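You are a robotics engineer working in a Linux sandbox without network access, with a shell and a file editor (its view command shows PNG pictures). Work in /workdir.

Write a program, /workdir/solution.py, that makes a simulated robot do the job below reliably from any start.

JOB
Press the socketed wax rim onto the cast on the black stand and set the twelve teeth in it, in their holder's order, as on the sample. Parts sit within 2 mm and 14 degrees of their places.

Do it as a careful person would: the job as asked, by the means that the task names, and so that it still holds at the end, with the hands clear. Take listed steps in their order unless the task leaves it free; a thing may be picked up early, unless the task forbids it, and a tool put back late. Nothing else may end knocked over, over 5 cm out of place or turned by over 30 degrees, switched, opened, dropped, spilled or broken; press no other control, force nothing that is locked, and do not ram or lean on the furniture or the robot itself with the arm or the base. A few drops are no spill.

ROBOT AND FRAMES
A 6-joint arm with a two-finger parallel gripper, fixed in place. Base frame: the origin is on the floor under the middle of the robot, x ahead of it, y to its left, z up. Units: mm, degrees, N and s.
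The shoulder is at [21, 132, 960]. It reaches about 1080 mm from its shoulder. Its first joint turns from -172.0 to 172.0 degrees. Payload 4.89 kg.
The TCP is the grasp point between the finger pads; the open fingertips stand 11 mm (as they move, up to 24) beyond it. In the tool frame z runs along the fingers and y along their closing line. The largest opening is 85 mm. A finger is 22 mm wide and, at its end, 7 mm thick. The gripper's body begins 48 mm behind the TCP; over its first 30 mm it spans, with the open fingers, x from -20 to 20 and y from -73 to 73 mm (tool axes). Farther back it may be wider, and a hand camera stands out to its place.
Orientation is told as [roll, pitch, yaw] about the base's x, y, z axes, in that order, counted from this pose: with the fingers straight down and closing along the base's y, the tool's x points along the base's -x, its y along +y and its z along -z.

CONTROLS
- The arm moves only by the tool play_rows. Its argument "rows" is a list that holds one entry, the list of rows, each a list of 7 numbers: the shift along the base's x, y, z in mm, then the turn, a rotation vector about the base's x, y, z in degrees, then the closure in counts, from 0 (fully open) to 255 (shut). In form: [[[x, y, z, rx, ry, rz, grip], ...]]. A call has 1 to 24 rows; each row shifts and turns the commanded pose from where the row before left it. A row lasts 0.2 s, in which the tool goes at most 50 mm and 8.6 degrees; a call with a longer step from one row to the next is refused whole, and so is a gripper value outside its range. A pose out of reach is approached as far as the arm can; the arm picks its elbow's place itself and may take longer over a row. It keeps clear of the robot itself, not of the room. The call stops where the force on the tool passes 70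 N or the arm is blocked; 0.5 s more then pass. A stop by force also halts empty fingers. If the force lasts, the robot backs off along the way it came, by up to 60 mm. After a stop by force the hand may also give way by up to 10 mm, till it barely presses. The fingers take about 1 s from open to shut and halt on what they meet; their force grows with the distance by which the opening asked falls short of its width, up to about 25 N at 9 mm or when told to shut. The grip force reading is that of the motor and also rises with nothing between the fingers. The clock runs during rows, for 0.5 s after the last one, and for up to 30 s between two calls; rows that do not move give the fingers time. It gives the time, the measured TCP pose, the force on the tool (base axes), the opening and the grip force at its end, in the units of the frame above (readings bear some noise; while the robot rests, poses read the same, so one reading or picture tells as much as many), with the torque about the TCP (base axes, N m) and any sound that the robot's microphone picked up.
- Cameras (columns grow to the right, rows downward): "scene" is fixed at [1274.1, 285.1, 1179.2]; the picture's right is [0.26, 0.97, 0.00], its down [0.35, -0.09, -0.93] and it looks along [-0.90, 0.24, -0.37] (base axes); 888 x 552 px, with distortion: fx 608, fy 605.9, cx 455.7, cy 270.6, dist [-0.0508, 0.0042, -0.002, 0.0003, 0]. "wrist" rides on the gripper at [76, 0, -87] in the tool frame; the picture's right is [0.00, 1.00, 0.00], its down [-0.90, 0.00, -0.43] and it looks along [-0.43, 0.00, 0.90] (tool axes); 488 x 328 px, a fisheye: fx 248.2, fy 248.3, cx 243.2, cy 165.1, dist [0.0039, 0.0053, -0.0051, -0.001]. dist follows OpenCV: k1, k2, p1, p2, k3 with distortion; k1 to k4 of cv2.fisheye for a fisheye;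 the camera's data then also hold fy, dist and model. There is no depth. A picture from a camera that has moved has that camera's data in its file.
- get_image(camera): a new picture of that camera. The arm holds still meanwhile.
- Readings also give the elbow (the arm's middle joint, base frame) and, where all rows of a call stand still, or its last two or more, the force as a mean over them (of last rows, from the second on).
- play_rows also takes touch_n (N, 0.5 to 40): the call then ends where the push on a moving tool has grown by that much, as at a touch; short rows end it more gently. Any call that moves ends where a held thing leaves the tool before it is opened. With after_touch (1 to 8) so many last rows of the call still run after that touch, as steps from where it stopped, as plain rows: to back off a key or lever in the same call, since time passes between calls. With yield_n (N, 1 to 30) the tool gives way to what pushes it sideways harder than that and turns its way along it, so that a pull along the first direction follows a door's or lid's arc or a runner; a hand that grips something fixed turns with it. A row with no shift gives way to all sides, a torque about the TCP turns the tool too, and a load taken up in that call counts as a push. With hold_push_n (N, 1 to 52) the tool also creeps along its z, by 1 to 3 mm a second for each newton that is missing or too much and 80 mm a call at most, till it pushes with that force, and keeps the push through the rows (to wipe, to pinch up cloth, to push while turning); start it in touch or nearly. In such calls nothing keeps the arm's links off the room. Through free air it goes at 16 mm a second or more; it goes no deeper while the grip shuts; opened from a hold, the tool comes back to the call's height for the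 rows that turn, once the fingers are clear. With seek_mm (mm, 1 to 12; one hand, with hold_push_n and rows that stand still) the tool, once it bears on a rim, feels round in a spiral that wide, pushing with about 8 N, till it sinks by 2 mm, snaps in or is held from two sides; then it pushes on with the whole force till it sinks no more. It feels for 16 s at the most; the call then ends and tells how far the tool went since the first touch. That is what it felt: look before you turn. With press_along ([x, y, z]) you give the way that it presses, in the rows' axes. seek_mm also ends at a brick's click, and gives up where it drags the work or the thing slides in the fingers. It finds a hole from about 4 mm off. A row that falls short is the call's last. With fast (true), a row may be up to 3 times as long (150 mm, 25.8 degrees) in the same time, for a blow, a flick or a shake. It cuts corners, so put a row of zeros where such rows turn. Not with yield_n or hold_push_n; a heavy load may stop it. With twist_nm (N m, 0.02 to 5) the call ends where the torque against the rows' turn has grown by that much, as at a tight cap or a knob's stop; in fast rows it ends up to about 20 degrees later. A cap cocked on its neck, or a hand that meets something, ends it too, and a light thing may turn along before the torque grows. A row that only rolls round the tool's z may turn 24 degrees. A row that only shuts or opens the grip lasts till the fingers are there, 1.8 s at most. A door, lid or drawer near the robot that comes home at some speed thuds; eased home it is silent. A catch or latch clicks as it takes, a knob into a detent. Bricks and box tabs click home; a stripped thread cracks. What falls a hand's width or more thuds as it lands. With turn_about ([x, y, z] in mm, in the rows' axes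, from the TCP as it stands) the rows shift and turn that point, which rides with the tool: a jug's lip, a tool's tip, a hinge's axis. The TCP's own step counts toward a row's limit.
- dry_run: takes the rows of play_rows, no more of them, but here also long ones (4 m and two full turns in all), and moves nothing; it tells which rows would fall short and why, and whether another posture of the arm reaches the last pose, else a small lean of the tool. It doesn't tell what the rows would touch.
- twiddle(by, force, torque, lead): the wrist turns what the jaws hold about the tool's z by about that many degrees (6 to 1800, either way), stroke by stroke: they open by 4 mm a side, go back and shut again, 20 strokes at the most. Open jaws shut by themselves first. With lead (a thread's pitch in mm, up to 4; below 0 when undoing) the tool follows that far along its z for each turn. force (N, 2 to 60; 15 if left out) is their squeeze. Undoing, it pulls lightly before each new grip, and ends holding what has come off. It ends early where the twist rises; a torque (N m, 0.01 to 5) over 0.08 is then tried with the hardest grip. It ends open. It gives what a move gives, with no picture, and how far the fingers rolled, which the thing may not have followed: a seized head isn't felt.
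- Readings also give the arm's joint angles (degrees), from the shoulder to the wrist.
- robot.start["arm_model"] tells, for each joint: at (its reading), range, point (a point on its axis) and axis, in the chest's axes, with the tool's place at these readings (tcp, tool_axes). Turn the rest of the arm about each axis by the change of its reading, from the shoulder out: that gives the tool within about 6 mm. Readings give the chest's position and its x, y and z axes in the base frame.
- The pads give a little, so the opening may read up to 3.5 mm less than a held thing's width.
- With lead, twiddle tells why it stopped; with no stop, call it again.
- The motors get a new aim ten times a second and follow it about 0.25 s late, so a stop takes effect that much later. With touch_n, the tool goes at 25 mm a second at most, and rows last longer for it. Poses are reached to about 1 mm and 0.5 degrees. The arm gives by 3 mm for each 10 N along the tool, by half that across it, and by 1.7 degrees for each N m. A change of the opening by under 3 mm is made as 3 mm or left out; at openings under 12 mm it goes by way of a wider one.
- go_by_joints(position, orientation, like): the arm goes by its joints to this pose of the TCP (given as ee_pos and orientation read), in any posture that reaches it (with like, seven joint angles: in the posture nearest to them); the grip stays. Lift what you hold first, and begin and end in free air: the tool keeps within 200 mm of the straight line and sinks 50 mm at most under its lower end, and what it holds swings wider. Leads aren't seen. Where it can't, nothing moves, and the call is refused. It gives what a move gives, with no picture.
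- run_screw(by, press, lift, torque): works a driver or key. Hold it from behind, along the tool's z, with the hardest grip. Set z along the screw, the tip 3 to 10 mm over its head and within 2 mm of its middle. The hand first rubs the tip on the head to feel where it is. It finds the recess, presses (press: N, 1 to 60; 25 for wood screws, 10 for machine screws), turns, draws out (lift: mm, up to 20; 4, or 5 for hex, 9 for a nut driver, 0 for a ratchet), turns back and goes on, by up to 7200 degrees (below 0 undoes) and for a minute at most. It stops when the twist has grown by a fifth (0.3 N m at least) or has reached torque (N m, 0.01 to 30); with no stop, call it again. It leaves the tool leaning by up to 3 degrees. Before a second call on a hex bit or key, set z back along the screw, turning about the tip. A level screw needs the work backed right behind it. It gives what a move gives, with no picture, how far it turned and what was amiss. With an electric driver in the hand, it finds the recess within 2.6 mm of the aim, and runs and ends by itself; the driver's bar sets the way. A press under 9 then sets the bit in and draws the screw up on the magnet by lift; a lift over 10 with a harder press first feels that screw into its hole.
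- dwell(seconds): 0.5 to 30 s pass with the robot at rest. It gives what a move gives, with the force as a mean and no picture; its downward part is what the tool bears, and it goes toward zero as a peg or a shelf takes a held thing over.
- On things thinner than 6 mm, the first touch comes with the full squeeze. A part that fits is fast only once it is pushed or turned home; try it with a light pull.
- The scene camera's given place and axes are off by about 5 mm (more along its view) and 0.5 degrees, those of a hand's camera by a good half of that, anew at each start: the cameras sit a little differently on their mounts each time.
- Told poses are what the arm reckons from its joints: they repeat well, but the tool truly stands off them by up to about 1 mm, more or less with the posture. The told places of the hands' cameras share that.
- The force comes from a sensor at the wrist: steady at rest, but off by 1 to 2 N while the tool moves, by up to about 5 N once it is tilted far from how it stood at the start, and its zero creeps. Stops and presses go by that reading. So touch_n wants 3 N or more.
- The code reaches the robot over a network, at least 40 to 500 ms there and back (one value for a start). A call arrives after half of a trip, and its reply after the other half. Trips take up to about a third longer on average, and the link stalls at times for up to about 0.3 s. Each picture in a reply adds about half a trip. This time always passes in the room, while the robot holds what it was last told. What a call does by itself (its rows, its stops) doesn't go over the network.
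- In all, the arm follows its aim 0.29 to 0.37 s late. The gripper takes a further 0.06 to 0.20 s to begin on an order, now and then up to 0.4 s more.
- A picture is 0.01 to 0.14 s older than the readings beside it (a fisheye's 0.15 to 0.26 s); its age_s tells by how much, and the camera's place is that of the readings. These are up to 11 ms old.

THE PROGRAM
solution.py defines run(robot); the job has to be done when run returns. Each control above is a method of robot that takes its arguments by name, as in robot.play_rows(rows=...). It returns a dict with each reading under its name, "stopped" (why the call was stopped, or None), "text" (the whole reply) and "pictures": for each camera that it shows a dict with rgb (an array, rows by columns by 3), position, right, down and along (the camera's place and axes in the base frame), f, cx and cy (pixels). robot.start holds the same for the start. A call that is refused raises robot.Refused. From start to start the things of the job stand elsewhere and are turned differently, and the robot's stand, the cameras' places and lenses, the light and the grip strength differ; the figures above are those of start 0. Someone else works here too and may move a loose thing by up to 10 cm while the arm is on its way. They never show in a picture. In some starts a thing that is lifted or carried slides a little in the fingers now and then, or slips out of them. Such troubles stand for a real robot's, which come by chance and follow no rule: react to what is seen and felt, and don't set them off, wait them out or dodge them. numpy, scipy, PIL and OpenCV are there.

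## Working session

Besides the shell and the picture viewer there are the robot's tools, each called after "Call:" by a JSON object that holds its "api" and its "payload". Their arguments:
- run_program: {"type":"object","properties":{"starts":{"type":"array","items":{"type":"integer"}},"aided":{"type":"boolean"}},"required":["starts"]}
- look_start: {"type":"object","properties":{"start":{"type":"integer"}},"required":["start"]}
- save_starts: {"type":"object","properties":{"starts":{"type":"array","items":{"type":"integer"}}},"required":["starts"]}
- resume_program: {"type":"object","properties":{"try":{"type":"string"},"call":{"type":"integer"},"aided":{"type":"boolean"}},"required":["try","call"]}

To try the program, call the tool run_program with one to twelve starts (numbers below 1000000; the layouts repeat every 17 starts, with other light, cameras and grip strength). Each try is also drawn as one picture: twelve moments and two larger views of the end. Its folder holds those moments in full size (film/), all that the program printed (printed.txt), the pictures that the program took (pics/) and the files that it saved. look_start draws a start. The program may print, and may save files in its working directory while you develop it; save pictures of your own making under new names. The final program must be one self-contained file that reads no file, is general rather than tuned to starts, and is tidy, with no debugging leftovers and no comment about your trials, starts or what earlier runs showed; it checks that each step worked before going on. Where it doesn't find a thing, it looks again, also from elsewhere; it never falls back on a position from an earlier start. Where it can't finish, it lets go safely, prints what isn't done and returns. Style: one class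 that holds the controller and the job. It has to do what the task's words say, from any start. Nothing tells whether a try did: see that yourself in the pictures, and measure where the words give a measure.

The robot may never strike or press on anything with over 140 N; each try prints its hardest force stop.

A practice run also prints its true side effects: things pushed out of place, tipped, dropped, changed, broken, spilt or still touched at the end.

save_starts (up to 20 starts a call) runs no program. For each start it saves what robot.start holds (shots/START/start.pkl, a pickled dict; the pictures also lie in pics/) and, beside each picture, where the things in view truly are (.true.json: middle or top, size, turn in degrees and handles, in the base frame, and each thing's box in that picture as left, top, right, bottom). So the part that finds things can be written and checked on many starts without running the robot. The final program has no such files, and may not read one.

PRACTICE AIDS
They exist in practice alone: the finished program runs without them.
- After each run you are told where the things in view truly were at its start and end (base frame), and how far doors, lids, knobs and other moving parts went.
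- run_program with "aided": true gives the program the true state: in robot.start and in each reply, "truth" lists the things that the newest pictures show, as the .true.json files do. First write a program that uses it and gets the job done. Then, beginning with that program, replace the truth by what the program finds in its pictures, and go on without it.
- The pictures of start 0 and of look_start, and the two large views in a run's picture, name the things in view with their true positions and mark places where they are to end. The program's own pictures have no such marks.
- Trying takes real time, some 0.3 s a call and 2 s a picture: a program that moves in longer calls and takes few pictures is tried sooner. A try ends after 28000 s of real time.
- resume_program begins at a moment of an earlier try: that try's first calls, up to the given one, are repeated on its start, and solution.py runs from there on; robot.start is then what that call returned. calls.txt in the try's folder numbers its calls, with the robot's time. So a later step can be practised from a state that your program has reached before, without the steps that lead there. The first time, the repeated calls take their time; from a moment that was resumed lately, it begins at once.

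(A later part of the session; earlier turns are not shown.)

View /workdir/v/a.png

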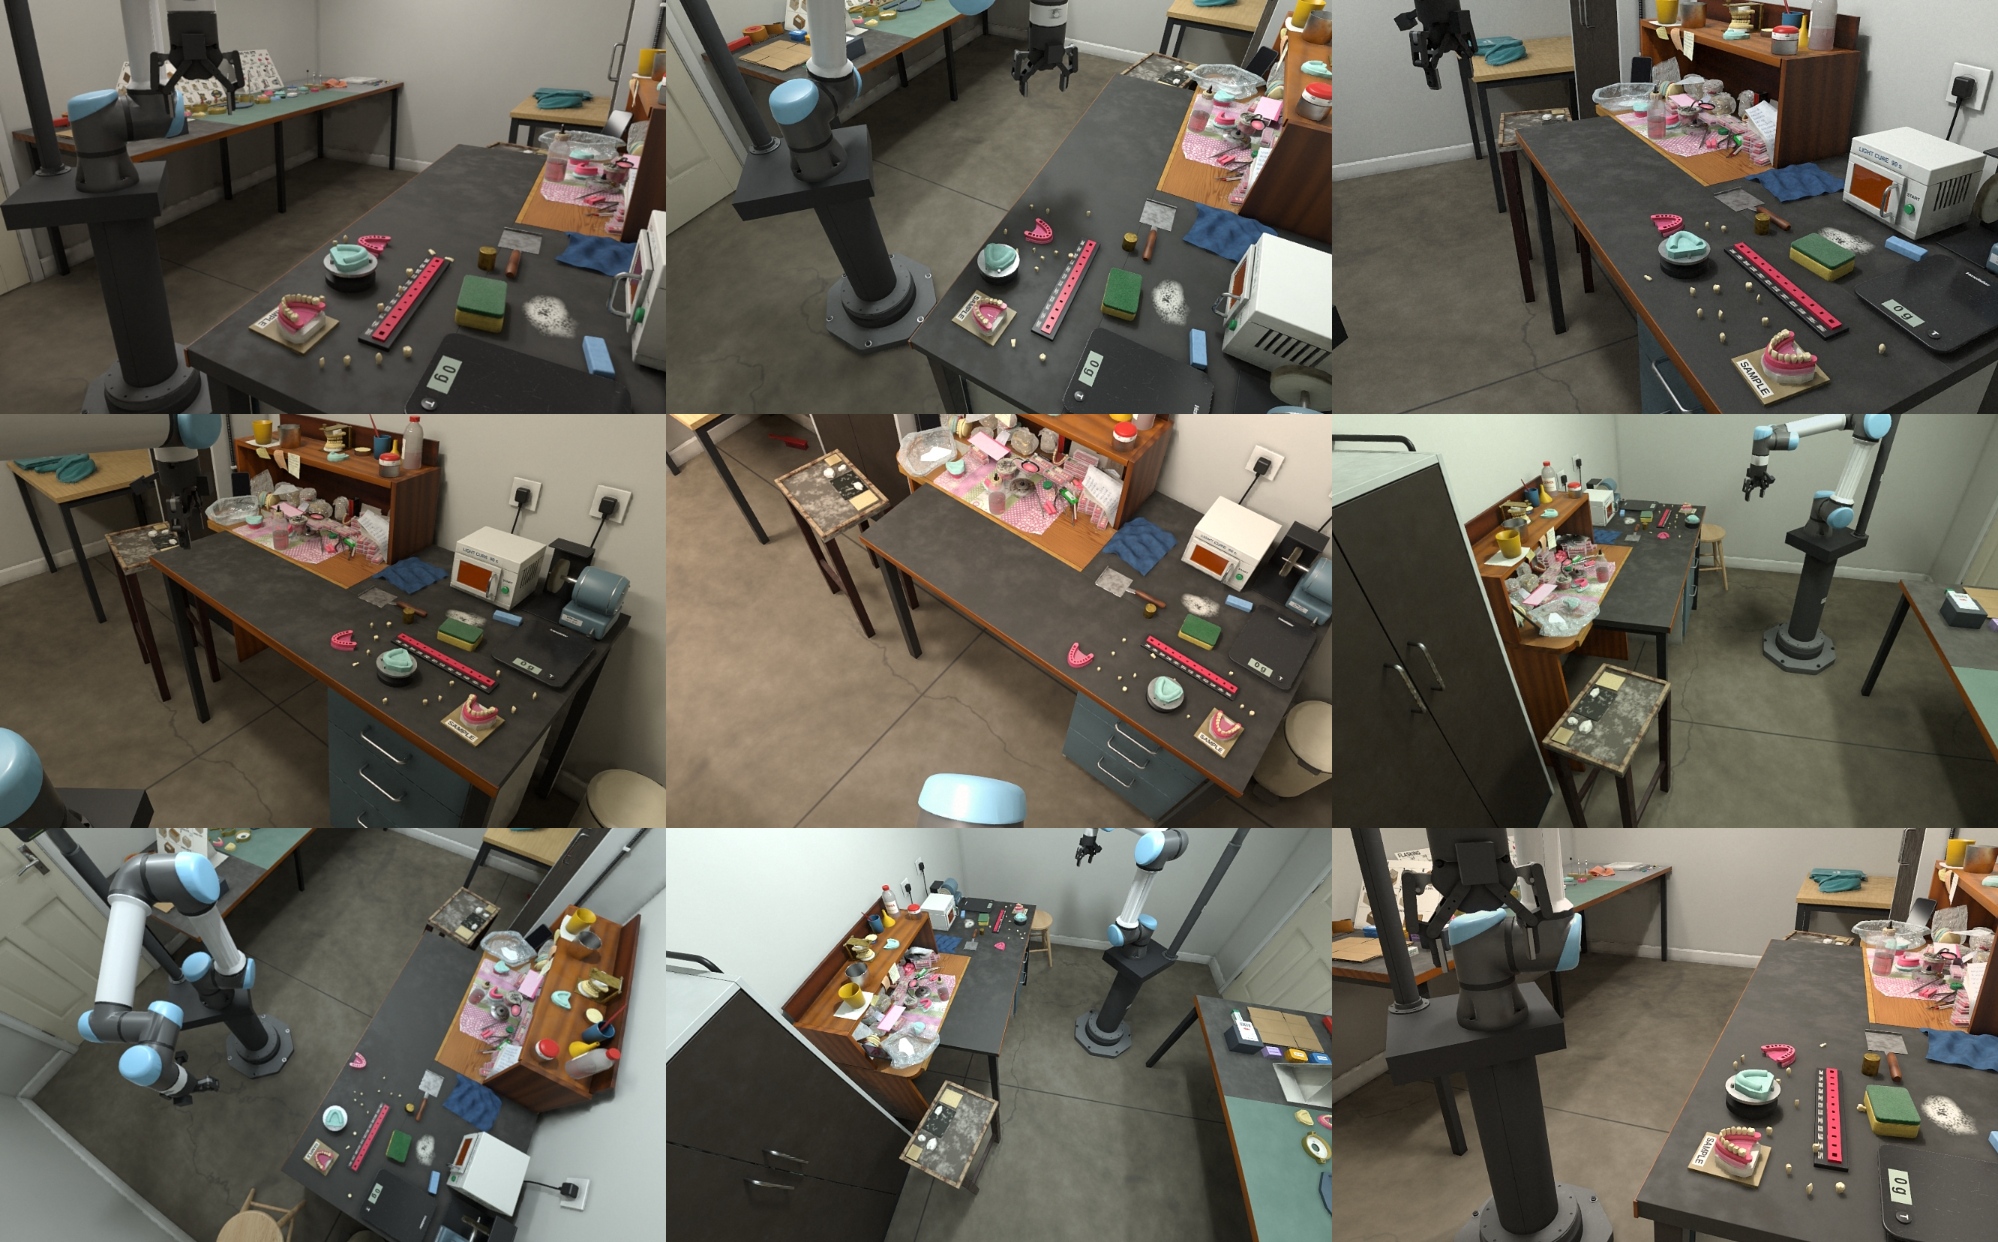

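View /workdir/v/c.png

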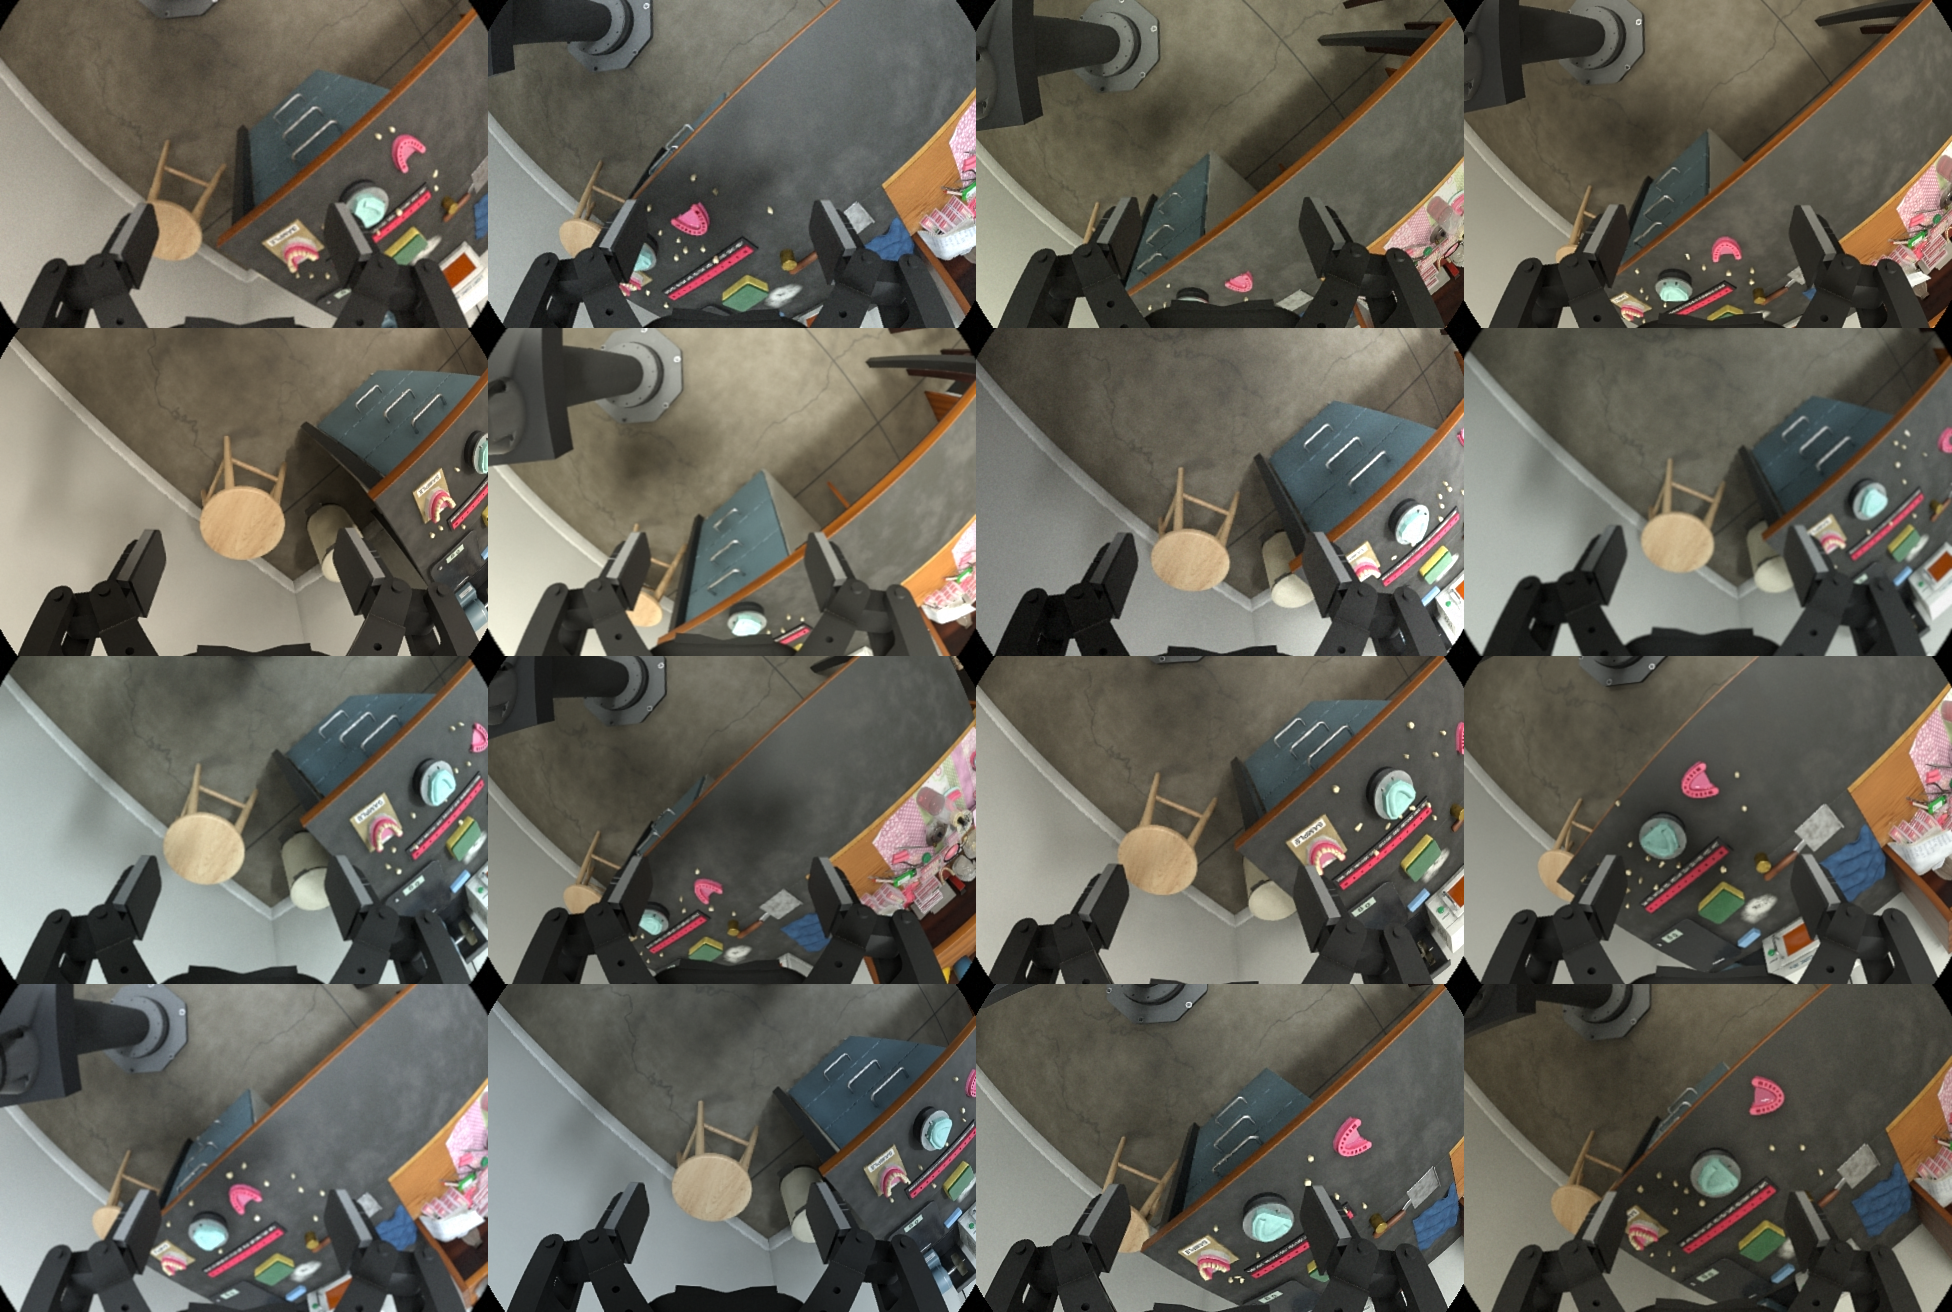

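Call:
{"api": "look_start", "payload": {"start": 10}}

```text
clock: 0.0
ee_pos: [530.4, 180.0, 1063.9]
orientation: [0.0, 0.0, 0.1]
ft_force: [0.0, 0.0, 0.0]
moment: [0.0, 0.0, 0.0]
grip_width: 85.2
finger_force: 0.1
joint angles: [5.5, 0.2, 0.0, 101.4, 101.6, 90.0, 5.4]
elbow: [61.1, 7.1, 1384.9]
chest position: [-0.1, -0.1, 959.8]
chest axes: [[1.0, 0.0, 0.0], [0.0, 1.0, 0.0], [0.0, 0.0, 1.0]]
pictures: runs/002_start10/pics/000_scene.png, runs/002_start10/pics/000_wrist.png
```

```bash
cd /workdir; python3 -c "
import cv2,numpy as np
a=cv2.imread('shots/12/pics/000_scene.png'); b=cv2.imread('shots/14/pics/000_scene.png')
cv2.imwrite('v/a.png',np.vstack([cv2.resize(x[230:552,100:800],None,fx=2.4,fy=2.4,interpolation=cv2.INTER_CUBIC) for x in (a,b)]))
"
```

```text
(no output)
```

View /workdir/v/a.png

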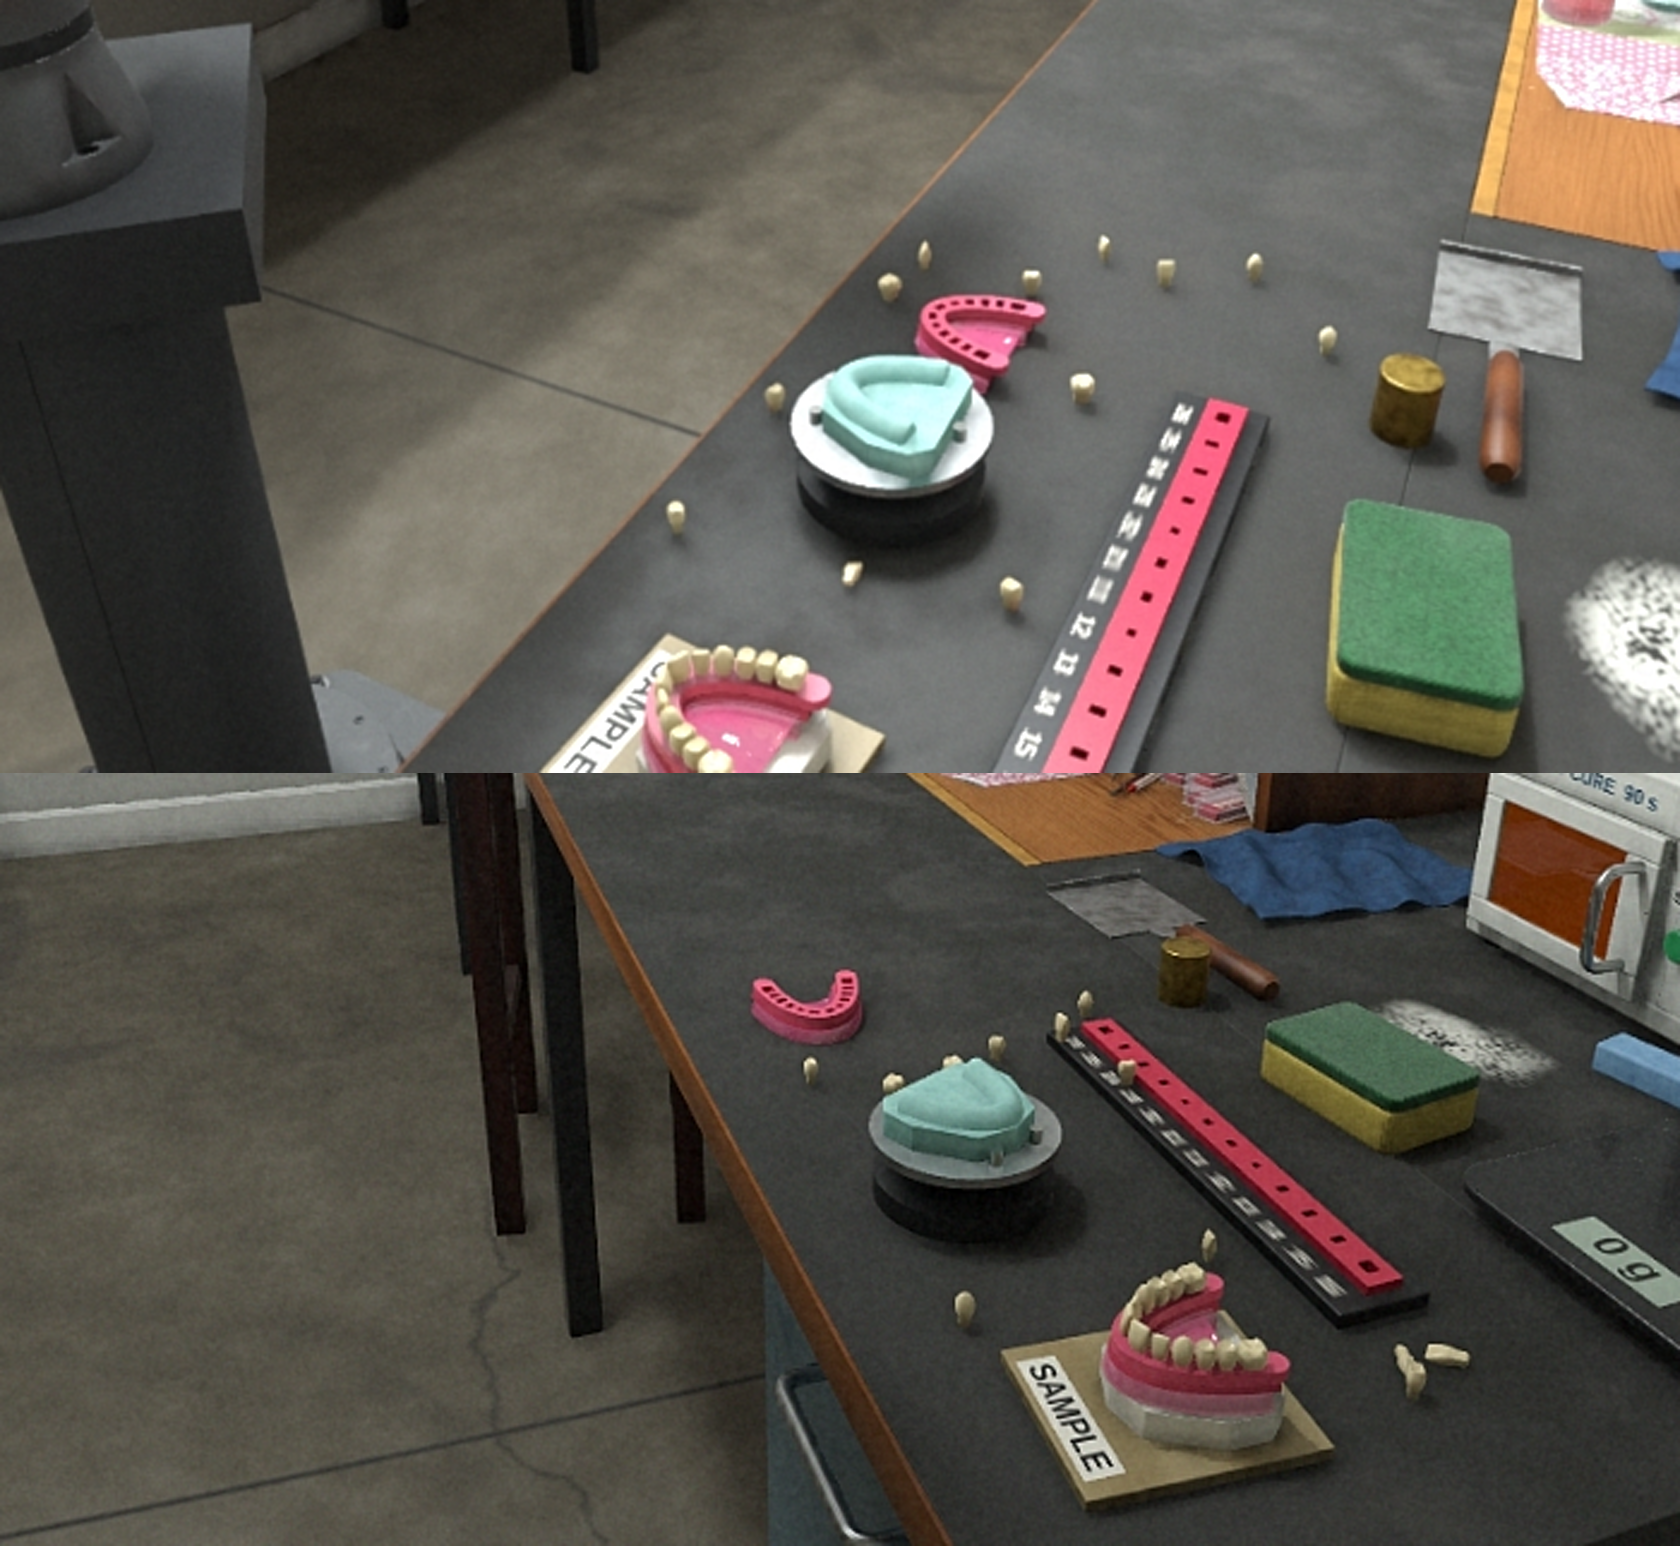

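View /workdir/runs/002_start10/pics/000_scene.png

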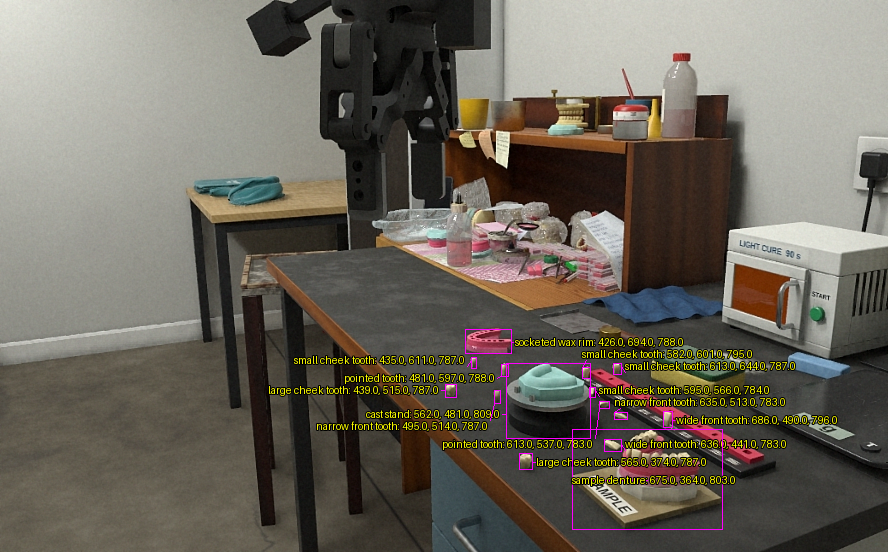

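```bash
cd /workdir; mkdir -p dev; cat > dev/base.py <<'EOF'
import numpy as np, pickle, time
from scipy.spatial.transform import Rotation as Rot
R0=np.diag([-1.,1,-1])
CAM=np.array([76.,0,-87])
def rz(a): return Rot.from_euler('z',a,degrees=True).as_matrix()
def ry(a): return Rot.from_euler('y',a,degrees=True).as_matrix()
def rx(a): return Rot.from_euler('x',a,degrees=True).as_matrix()
def wrap(a): return (a+180)%360-180
class Arm:
    def __init__(s,robot):
        s.r=robot; s.last=robot.start; s.grip=0; s.log=[]
        s.sync()
    def meas(s):
        return np.array(s.last['ee_pos'],float), Rot.from_euler('xyz',s.last['orientation'],degrees=True).as_matrix()@R0
    def sync(s): s.p,s.R=s.meas()
    def play(s,rows,**k):
        for i in range(0,len(rows),24):
            s.last=s.r.play_rows(rows=[[list(map(float,r[:6]))+[int(r[6])] for r in rows[i:i+24]]],**k)
            if s.last['stopped']:
                print('STOP',s.last['stopped']); s.sync(); return False
        return True
    def yaw_of(s,R):
        y=R[:,1]; return np.degrees(np.arctan2(-y[0],y[1]))
    def move(s,p,R=None,v=45,w=8,settle=0,**k):
        p=np.array(p,float); R=s.R if R is None else R
        j=s.last['joint angles']
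        y0=s.yaw_of(s.R); y1=s.yaw_of(R)
        az=np.degrees(np.arctan2(p[1],p[0]))-np.degrees(np.arcsin(138/np.hypot(p[0]-60,p[1])))+3
        cur=j[0]-j[6]; y0=cur+wrap(y0-cur)
        y1=az+wrap(y1-az)
        T0=rz(-y0)@s.R; T1=rz(-y1)@R
        dv=Rot.from_matrix(T1@T0.T).as_rotvec()
        n=int(max(1,np.ceil(np.linalg.norm(p-s.p)/v),np.ceil(np.hypot(y1-y0,np.degrees(np.linalg.norm(dv)))/w)))
        rows=[];Rp=s.R
        for i in range(1,n+1):
            t=i/n; Ri=rz(y0+(y1-y0)*t)@Rot.from_rotvec(dv*t).as_matrix()@T0
            rows.append([*((p-s.p)/n),*Rot.from_matrix(Ri@Rp.T).as_rotvec(degrees=True),s.grip]); Rp=Ri
        rows+=[[0]*6+[s.grip]]*settle
        s.p,s.R=p,R
        return s.play(rows,**k)
    def setgrip(s,g,n=1):
        s.grip=g; s.play([[0]*6+[g]]*n)
    def shot(s,tag,cam='wrist'):
        r=s.r.get_image(camera=cam)
        d={k:v for k,v in r.items() if k!='pictures'}
        d['pic']=dict(r['pictures'][cam]); d['tag']=tag; d['cmd']=(s.p.copy(),s.R.copy())
        s.log.append(d); return d
    def save(s): pickle.dump(s.log,open('log.pkl','wb'))
EOF
cat > dev/e1.py <<'EOF'
def run(robot):
    a=Arm(robot)
    T=robot.start['truth']
    print(T)
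    if isinstance(T,dict): T=T['things']
    get=lambda n:[t for t in T if t['name']==n]
    t0=time.time()
    st=np.array(get('cast stand')[0]['centre'])
    a.move([st[0]+30,st[1]+30,1000],rz(45)@R0)
    print(time.time()-t0,a.last.keys(),list(a.last['pictures'].keys()),a.last['text'])
    t0=time.time();d=a.shot('over');print(time.time()-t0,d['text'])
    for g in (50,100,150,180,200,210,220,230,240,255,0):
        a.setgrip(g); print(g,a.last['grip_width'],a.last['finger_force'],a.last['clock'],a.last['ee_pos'])
        if g in (150,200,255): a.shot('grip%d'%g)
    def view(c,yaw,tilt,dist,tag):
        R=rz(yaw)@ry(-tilt)@R0
        d=R@np.array([-np.sin(np.radians(15)),0,np.cos(np.radians(15))])
        p=c-d*dist-R@CAM
        a.move([*a.p[:2],max(a.p[2],880)]); a.move([p[0],p[1],max(p[2],880)],R); a.move(p,R,settle=2); a.shot(tag)
        print(tag,p.round(1),a.last['ee_pos'],a.last['orientation'],a.last['joint angles'])
    view(st+[0,0,25],45,-15,110,'cast')
    view(np.array(get('sample denture')[0]['centre'])+[0,0,20],45,-15,120,'sample')
    view(np.array(get('socketed wax rim')[0]['centre'])+[0,0,8],135,-15,125,'rim')
    a.move([*a.p[:2],900])
    a.save()
EOF
cat dev/base.py dev/e1.py > solution.py
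```

```text
(no output)
```

Call:
{"api": "run_program", "payload": {"starts": [0], "aided": true}}

```text
start 0: the program ran to its end; ended at 42 s after 29 calls; force stops 0; side effects: none; picture: runs/003_start0/film.png
truly, at the start (base frame, mm): cast stand middle [643.0, 477.0, 809.0], turned -180.0 degrees; large cheek tooth middle [670.0, 571.0, 795.0], turned 156.0 degrees; small cheek tooth middle [519.0, 483.0, 787.0], turned -21.0 degrees; small cheek tooth middle [840.0, 414.0, 787.0], turned -148.0 degrees; pointed tooth middle [847.0, 454.0, 788.0], turned -178.0 degrees; narrow front tooth middle [717.0, 536.0, 795.0], turned -163.0 degrees; wide front tooth middle [627.0, 668.0, 783.0], turned 137.0 degrees; wide front tooth middle [593.0, 651.0, 783.0], turned 97.0 degrees; narrow front tooth middle [835.0, 383.0, 787.0], turned 121.0 degrees; pointed tooth middle [506.0, 508.0, 788.0], turned 2.0 degrees; small cheek tooth middle [699.0, 416.0, 787.0], turned 128.0 degrees; small cheek tooth middle [752.0, 491.0, 795.0], turned 172.0 degrees; large cheek tooth middle [844.0, 494.0, 787.0], turned -87.0 degrees; socketed wax rim middle [543.0, 550.0, 788.0], turned -37.0 degrees; sample denture middle [746.0, 364.0, 803.0], turned -49.0 degrees
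truly, at the end (base frame, mm): cast stand middle [643.0, 477.0, 809.0], turned -180.0 degrees; large cheek tooth middle [670.0, 571.0, 795.0], turned 156.0 degrees; small cheek tooth middle [519.0, 483.0, 787.0], turned -21.0 degrees; small cheek tooth middle [840.0, 414.0, 787.0], turned -148.0 degrees; pointed tooth middle [847.0, 454.0, 788.0], turned -178.0 degrees; narrow front tooth middle [717.0, 536.0, 795.0], turned -163.0 degrees; wide front tooth middle [627.0, 668.0, 783.0], turned 137.0 degrees; wide front tooth middle [593.0, 651.0, 783.0], turned 97.0 degrees; narrow front tooth middle [835.0, 383.0, 787.0], turned 121.0 degrees; pointed tooth middle [506.0, 508.0, 788.0], turned 2.0 degrees; small cheek tooth middle [699.0, 416.0, 787.0], turned 128.0 degrees; small cheek tooth middle [752.0, 491.0, 795.0], turned 172.0 degrees; large cheek tooth middle [844.0, 494.0, 787.0], turned -87.0 degrees; socketed wax rim middle [543.0, 550.0, 788.0], turned -37.0 degrees; tall snuffing thimble middle [665.0, 721.0, 797.0], turned -45.0 degrees; tooth holder middle [721.0, 552.0, 786.0], turned -45.0 degrees
top_z': [779.0, 788.0]}, {'name': 'narrow front tooth', 'centre': [835.0, 383.0, 787.0], 'size': [7.0, 6.0, 14.0], 'yaw': 121.0, 'tilt': 0, 'foot_top_z': [780.0, 794.0]}, {'name': 'pointed tooth', 'centre': [506.0, 508.0, 788.0], 'size': [8.0, 8.0, 16.0], 'yaw': 2.0, 'tilt': 0, 'foot_top_z': [780.0, 796.0]}, {'name': 'small cheek tooth', 'centre': [699.0, 416.0, 787.0], 'size': [7.0, 9.0, 14.0], 'yaw': 128.0, 'tilt': 0, 'foot_top_z': [780.0, 794.0]}, {'name': 'small cheek tooth', 'centre': [752.0, 491.0, 795.0], 'size': [7.0, 9.0, 14.0], 'yaw': 172.0, 'tilt': 0, 'foot_top_z': [788.0, 802.0]}, {'name': 'large cheek tooth', 'centre': [844.0, 494.0, 787.0],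 'size': [10.0, 11.0, 13.0], 'yaw': -87.0, 'tilt': 0, 'foot_top_z': [780.0, 793.0]}, {'name': 'socketed wax rim', 'centre': [543.0, 550.0, 788.0], 'size': [65.0, 59.0, 16.0], 'yaw': -37.0, 'tilt': 0, 'foot_top_z': [780.0, 796.0]}, {'name': 'sample denture', 'centre': [746.0, 364.0, 803.0], 'size': [84.0, 98.0, 47.0], 'yaw': -49.0, 'tilt': 0, 'foot_top_z': [780.0, 827.0]}]
1.232820749282837 dict_keys(['stopped', 'text', 'clock', 'ee_pos', 'orientation', 'ft_force', 'moment', 'grip_width', 'finger_force', 'joint angles', 'elbow', "joints allow a turn about the tool's z of", 'chest position', 'chest axes', 'truth', 'pictures']) [] clock: 2.3
ee_pos: [672.6, 507.0, 999.9]
orientation: [0.0, 0.0, 45.2]
ft_force: [-0.3, 0.0, -0.2]
moment: [-0.01, -0.04, -0.01]
grip_width: 85.2
finger_force: 0.1
joint angles: [29.9, 43.5, 0.0, 50.3, 93.8, 90.0, -15.3]
elbow: [310.0, 152.0, 1267.9]
joints allow a turn about the tool's z of: [190.0, -160.0]
chest position: [0.1, -0.1, 959.8]
chest axes: [[1.0, 0.0001, 0.0], [-0.0001, 1.0, 0.0], [0.0, 0.0, 1.0]]
0.8451800346374512 taken
50 68.4 0.1 4.5 [672.7, 506.9, 999.9]
100 52.4 0.0 5.9 [672.7, 506.9, 999.9]
150 35.2 0.2 7.4 [672.7, 506.9, 999.9]
180 25.2 0.0 9.5 [672.7, 506.9, 999.9]
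200 18.0 0.0 11.0 [672.7, 506.9, 999.9]
210 15.1 0.0 13.5 [672.7, 506.9, 999.9]
220 11.2 0.0 14.7 [672.7, 506.9, 999.9]
230 9.2 0.0 16.6 [672.7, 506.9, 999.9]
240 4.3 0.0 18.7 [672.7, 506.9, 999.9]
255 0.0 19.6 20.1 [672.7, 506.9, 999.9]
0 85.2 0.1 23.2 [672.7, 506.9, 999.9]
cast [679.  513.  840.3] [679.1, 513.2, 840.1] [-0.1, 14.8, 45.0] [31.2, 61.1, 0.0, 38.6, 85.3, 93.6, -13.4]
sample [782.  400.  839.3] [782.3, 399.6, 839.0] [-0.1, 14.8, 45.0] [21.4, 65.7, 0.0, 29.9, 82.0, 96.0, -22.9]
rim [507.  586.  817.3] [507.3, 585.7, 817.0] [0.1, 15.0, 134.9] [47.1, 45.5, 0.0, 76.2, 121.0, 105.0, -87.7]
```

```bash
cd /workdir; ls -R runs/003_start0; cat runs/003_start0/calls.txt | head -20; python3 -c "
import cv2,numpy as np,pickle
L=pickle.load(open('runs/003_start0/log.pkl','rb'))
print(L[0].keys())
ims=[cv2.resize(d['pic']['rgb'][:,:,::-1],None,fx=2,fy=2,interpolation=cv2.INTER_CUBIC) for d in L]
cv2.imwrite('v/a.png',np.vstack([np.hstack(ims[0:2]),np.hstack(ims[2:4])]))
ims=[cv2.resize(d['pic']['rgb'][20:240,130:360,::-1],None,fx=3,fy=3,interpolation=cv2.INTER_CUBIC) for d in L]
cv2.imwrite('v/b.png',np.hstack(ims[4:7]))
"
```

```text
runs/003_start0:
calls.txt
film
film.png
log.pkl
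pics
printed.txt
solution.py

runs/003_start0/film:
00_0s.png
01_6s.png
02_6s.png
03_11s.png
04_17s.png
05_23s.png
06_23s.png
07_29s.png
08_35s.png
09_40s.png
10_40s.png
11_42s.png

runs/003_start0/pics:
000_scene.json
000_scene.png
000_wrist.json
000_wrist.png
002_wrist.json
002_wrist.png
007_wrist.json
007_wrist.png
011_wrist.json
011_wrist.png
018_wrist.json
018_wrist.png
024_wrist.json
024_wrist.png
029_wrist.json
029_wrist.png
035_wrist.json
035_wrist.png
1 2.3 s play_rows
2 2.7 s get_image
3 4.5 s play_rows
4 5.9 s play_rows
5 7.4 s play_rows
6 7.9 s get_image
7 9.5 s play_rows
8 11.0 s play_rows
9 11.4 s get_image
10 13.5 s play_rows
11 14.7 s play_rows
12 16.6 s play_rows
13 18.7 s play_rows
14 20.1 s play_rows
15 20.5 s get_image
16 23.2 s play_rows
17 24.4 s play_rows
18 26.0 s play_rows
19 27.7 s play_rows
20 28.1 s get_image
dict_keys(['stopped', 'text', 'taken', 'truth', 'pic', 'tag', 'cmd'])
```

View /workdir/v/a.png

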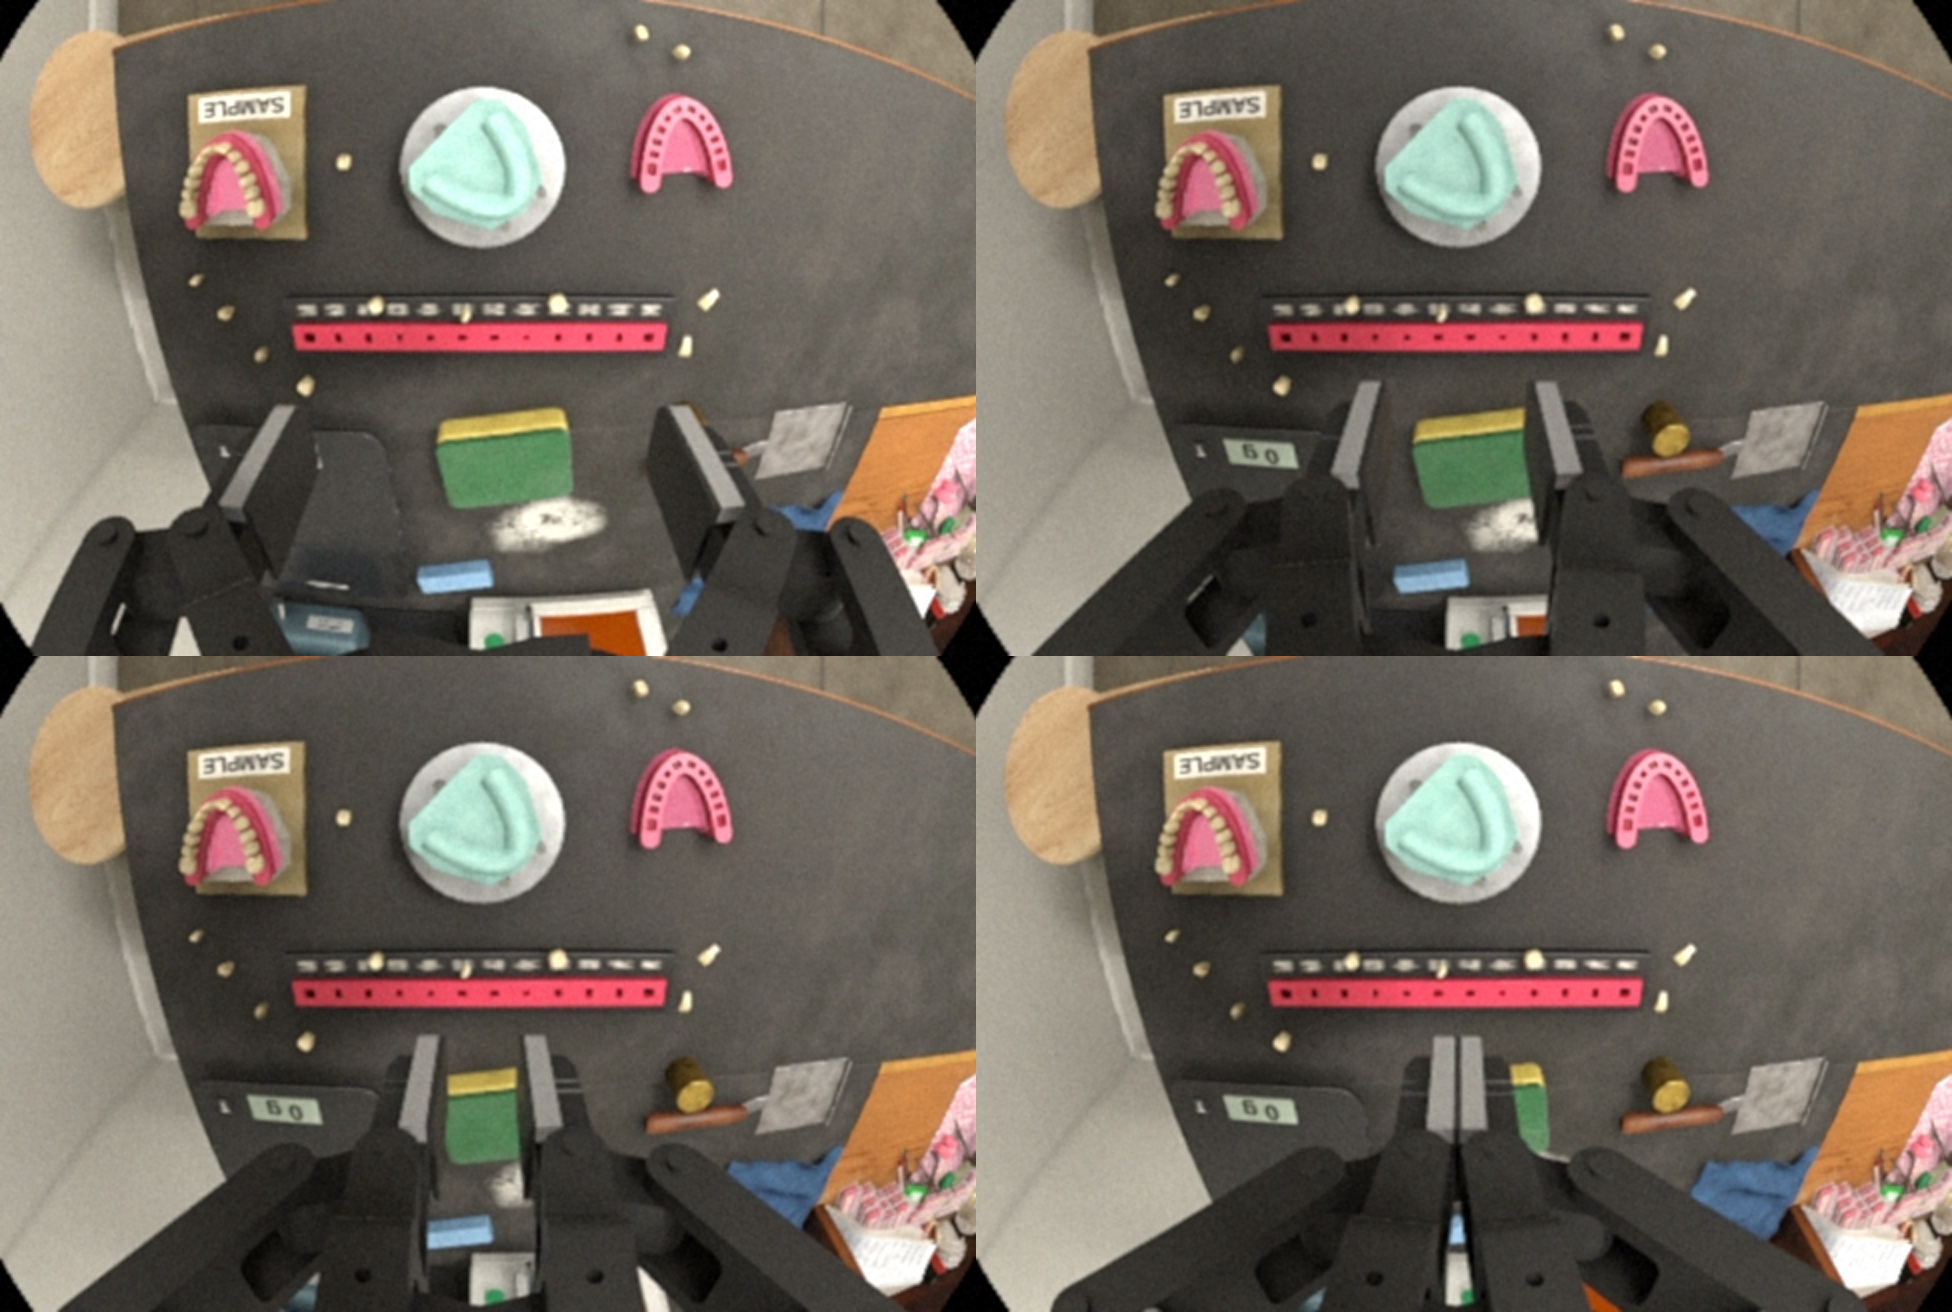

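View /workdir/v/b.png

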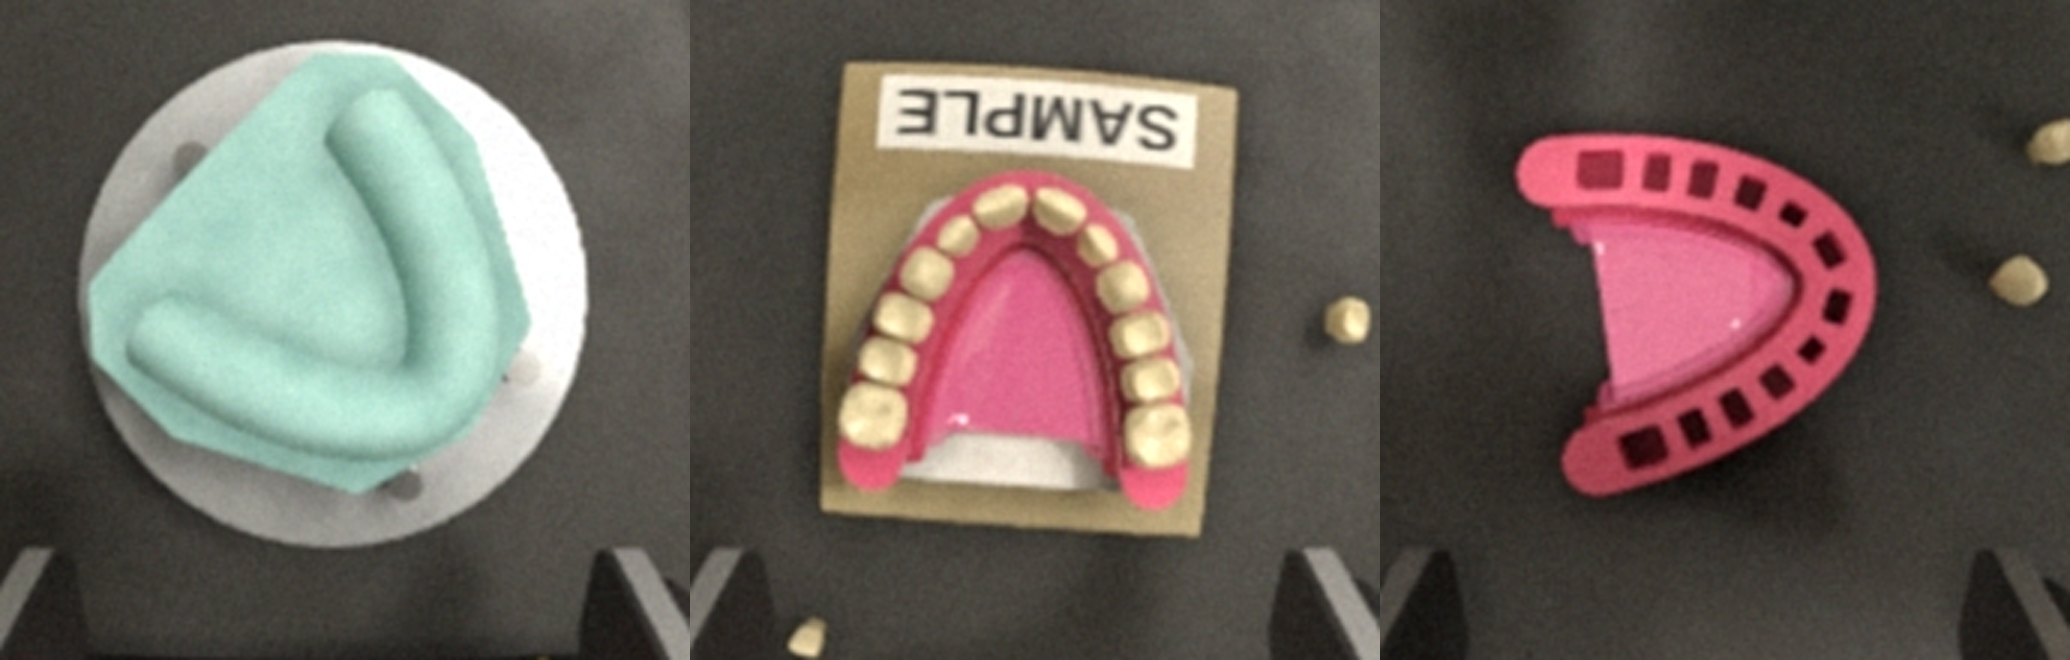

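View /workdir/runs/003_start0/film.png

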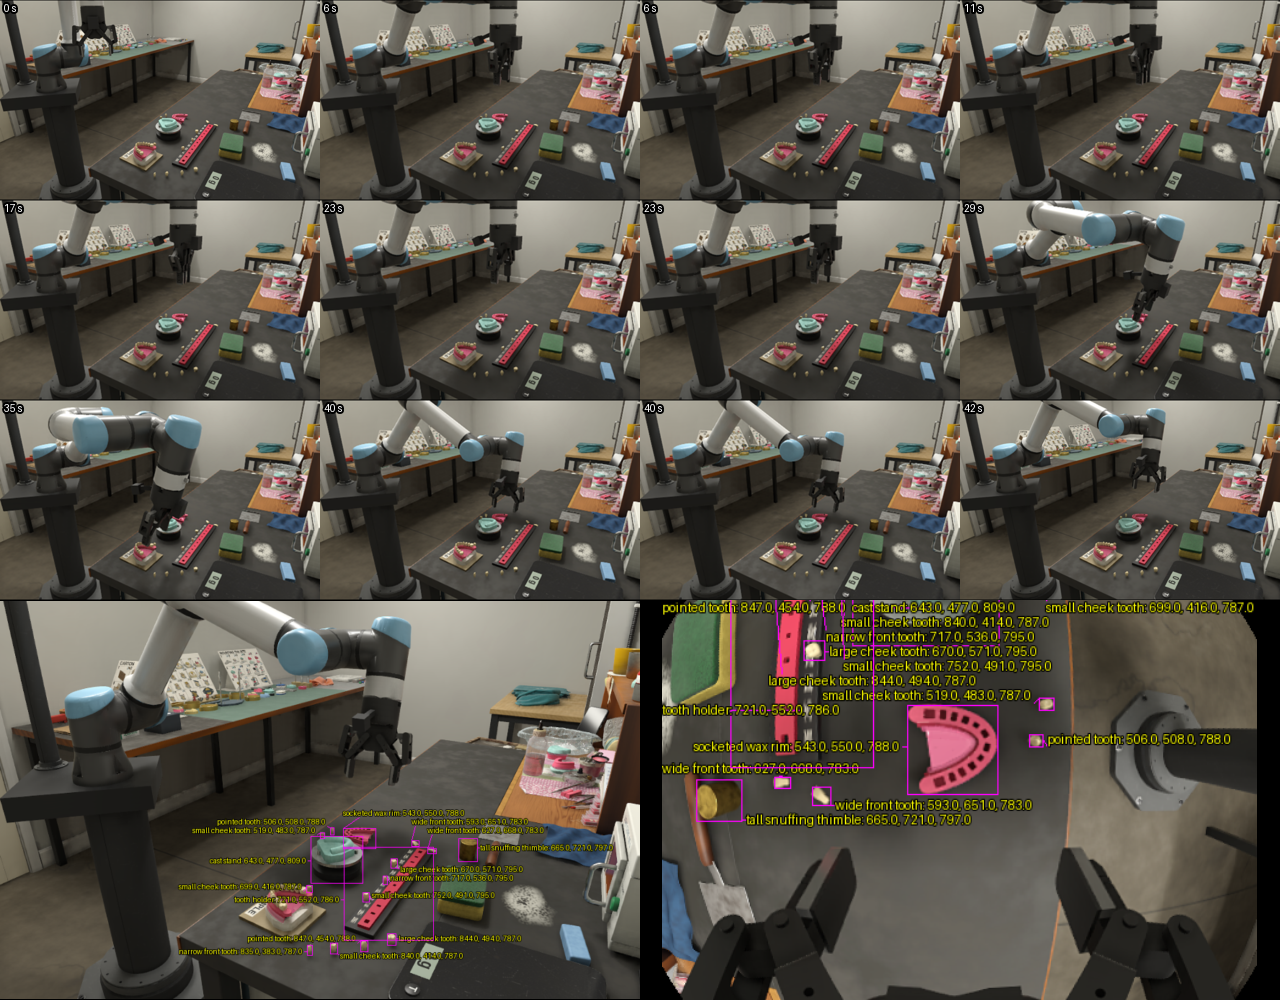

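```bash
cd /workdir; sed -i "s/d\['tag'\]=tag;/d['tag']=tag; d['read']={k:v for k,v in s.last.items() if k not in ('pictures','truth')};/" dev/base.py
cat > dev/e2.py <<'EOF'
def run(robot):
    a=Arm(robot)
    T=robot.start['truth']
    get=lambda n:[t for t in T if t['name']==n]
    sc=robot.start['pictures']['scene']
    al=np.array(sc['along']); az=np.degrees(np.arctan2(al[1],al[0]))
    p=np.array(sc['position'])+al*400+[0,0,-60]
    for yaw in (az-180,az-90):
        a.move(p,rz(yaw)@R0,settle=2)
        for g in (0,100,195,230):
            a.setgrip(g); a.shot('g%d_%d'%(yaw,g),'scene')
    a.setgrip(0)
    def view(c,yaw,tilt,dist,tag,b=15):
        R=rz(yaw)@ry(-tilt)@R0
        d=R@np.array([-np.sin(np.radians(b)),0,np.cos(np.radians(b))])
        p=c-d*dist-R@CAM
        a.move([*a.p[:2],max(a.p[2],870)]); a.move([p[0],p[1],max(p[2],870)],R); a.move(p,R,settle=3); a.shot(tag)
        print(tag,p.round(1),a.last['ee_pos'],a.last['orientation'],a.last['joint angles'])
    st=np.array(get('cast stand')[0]['centre'])
    rim=np.array(get('socketed wax rim')[0]['centre'])
    for k,yaw in enumerate(range(-120,200,40)):
        view(st+[0,0,20],yaw,-10,125,'cast',10)
        view(st+[0,0,20],yaw,35,110,'cast',15)
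    for k,yaw in enumerate(range(200,-120,-40)):
        view(rim+[0,0,5],yaw,-10,125,'rim',10)
        view(rim+[0,0,5],yaw,40,90,'rim',15)
    a.move([*a.p[:2],900])
    a.save()
EOF
cat dev/base.py dev/e2.py > solution.py
```

```text
(no output)
```

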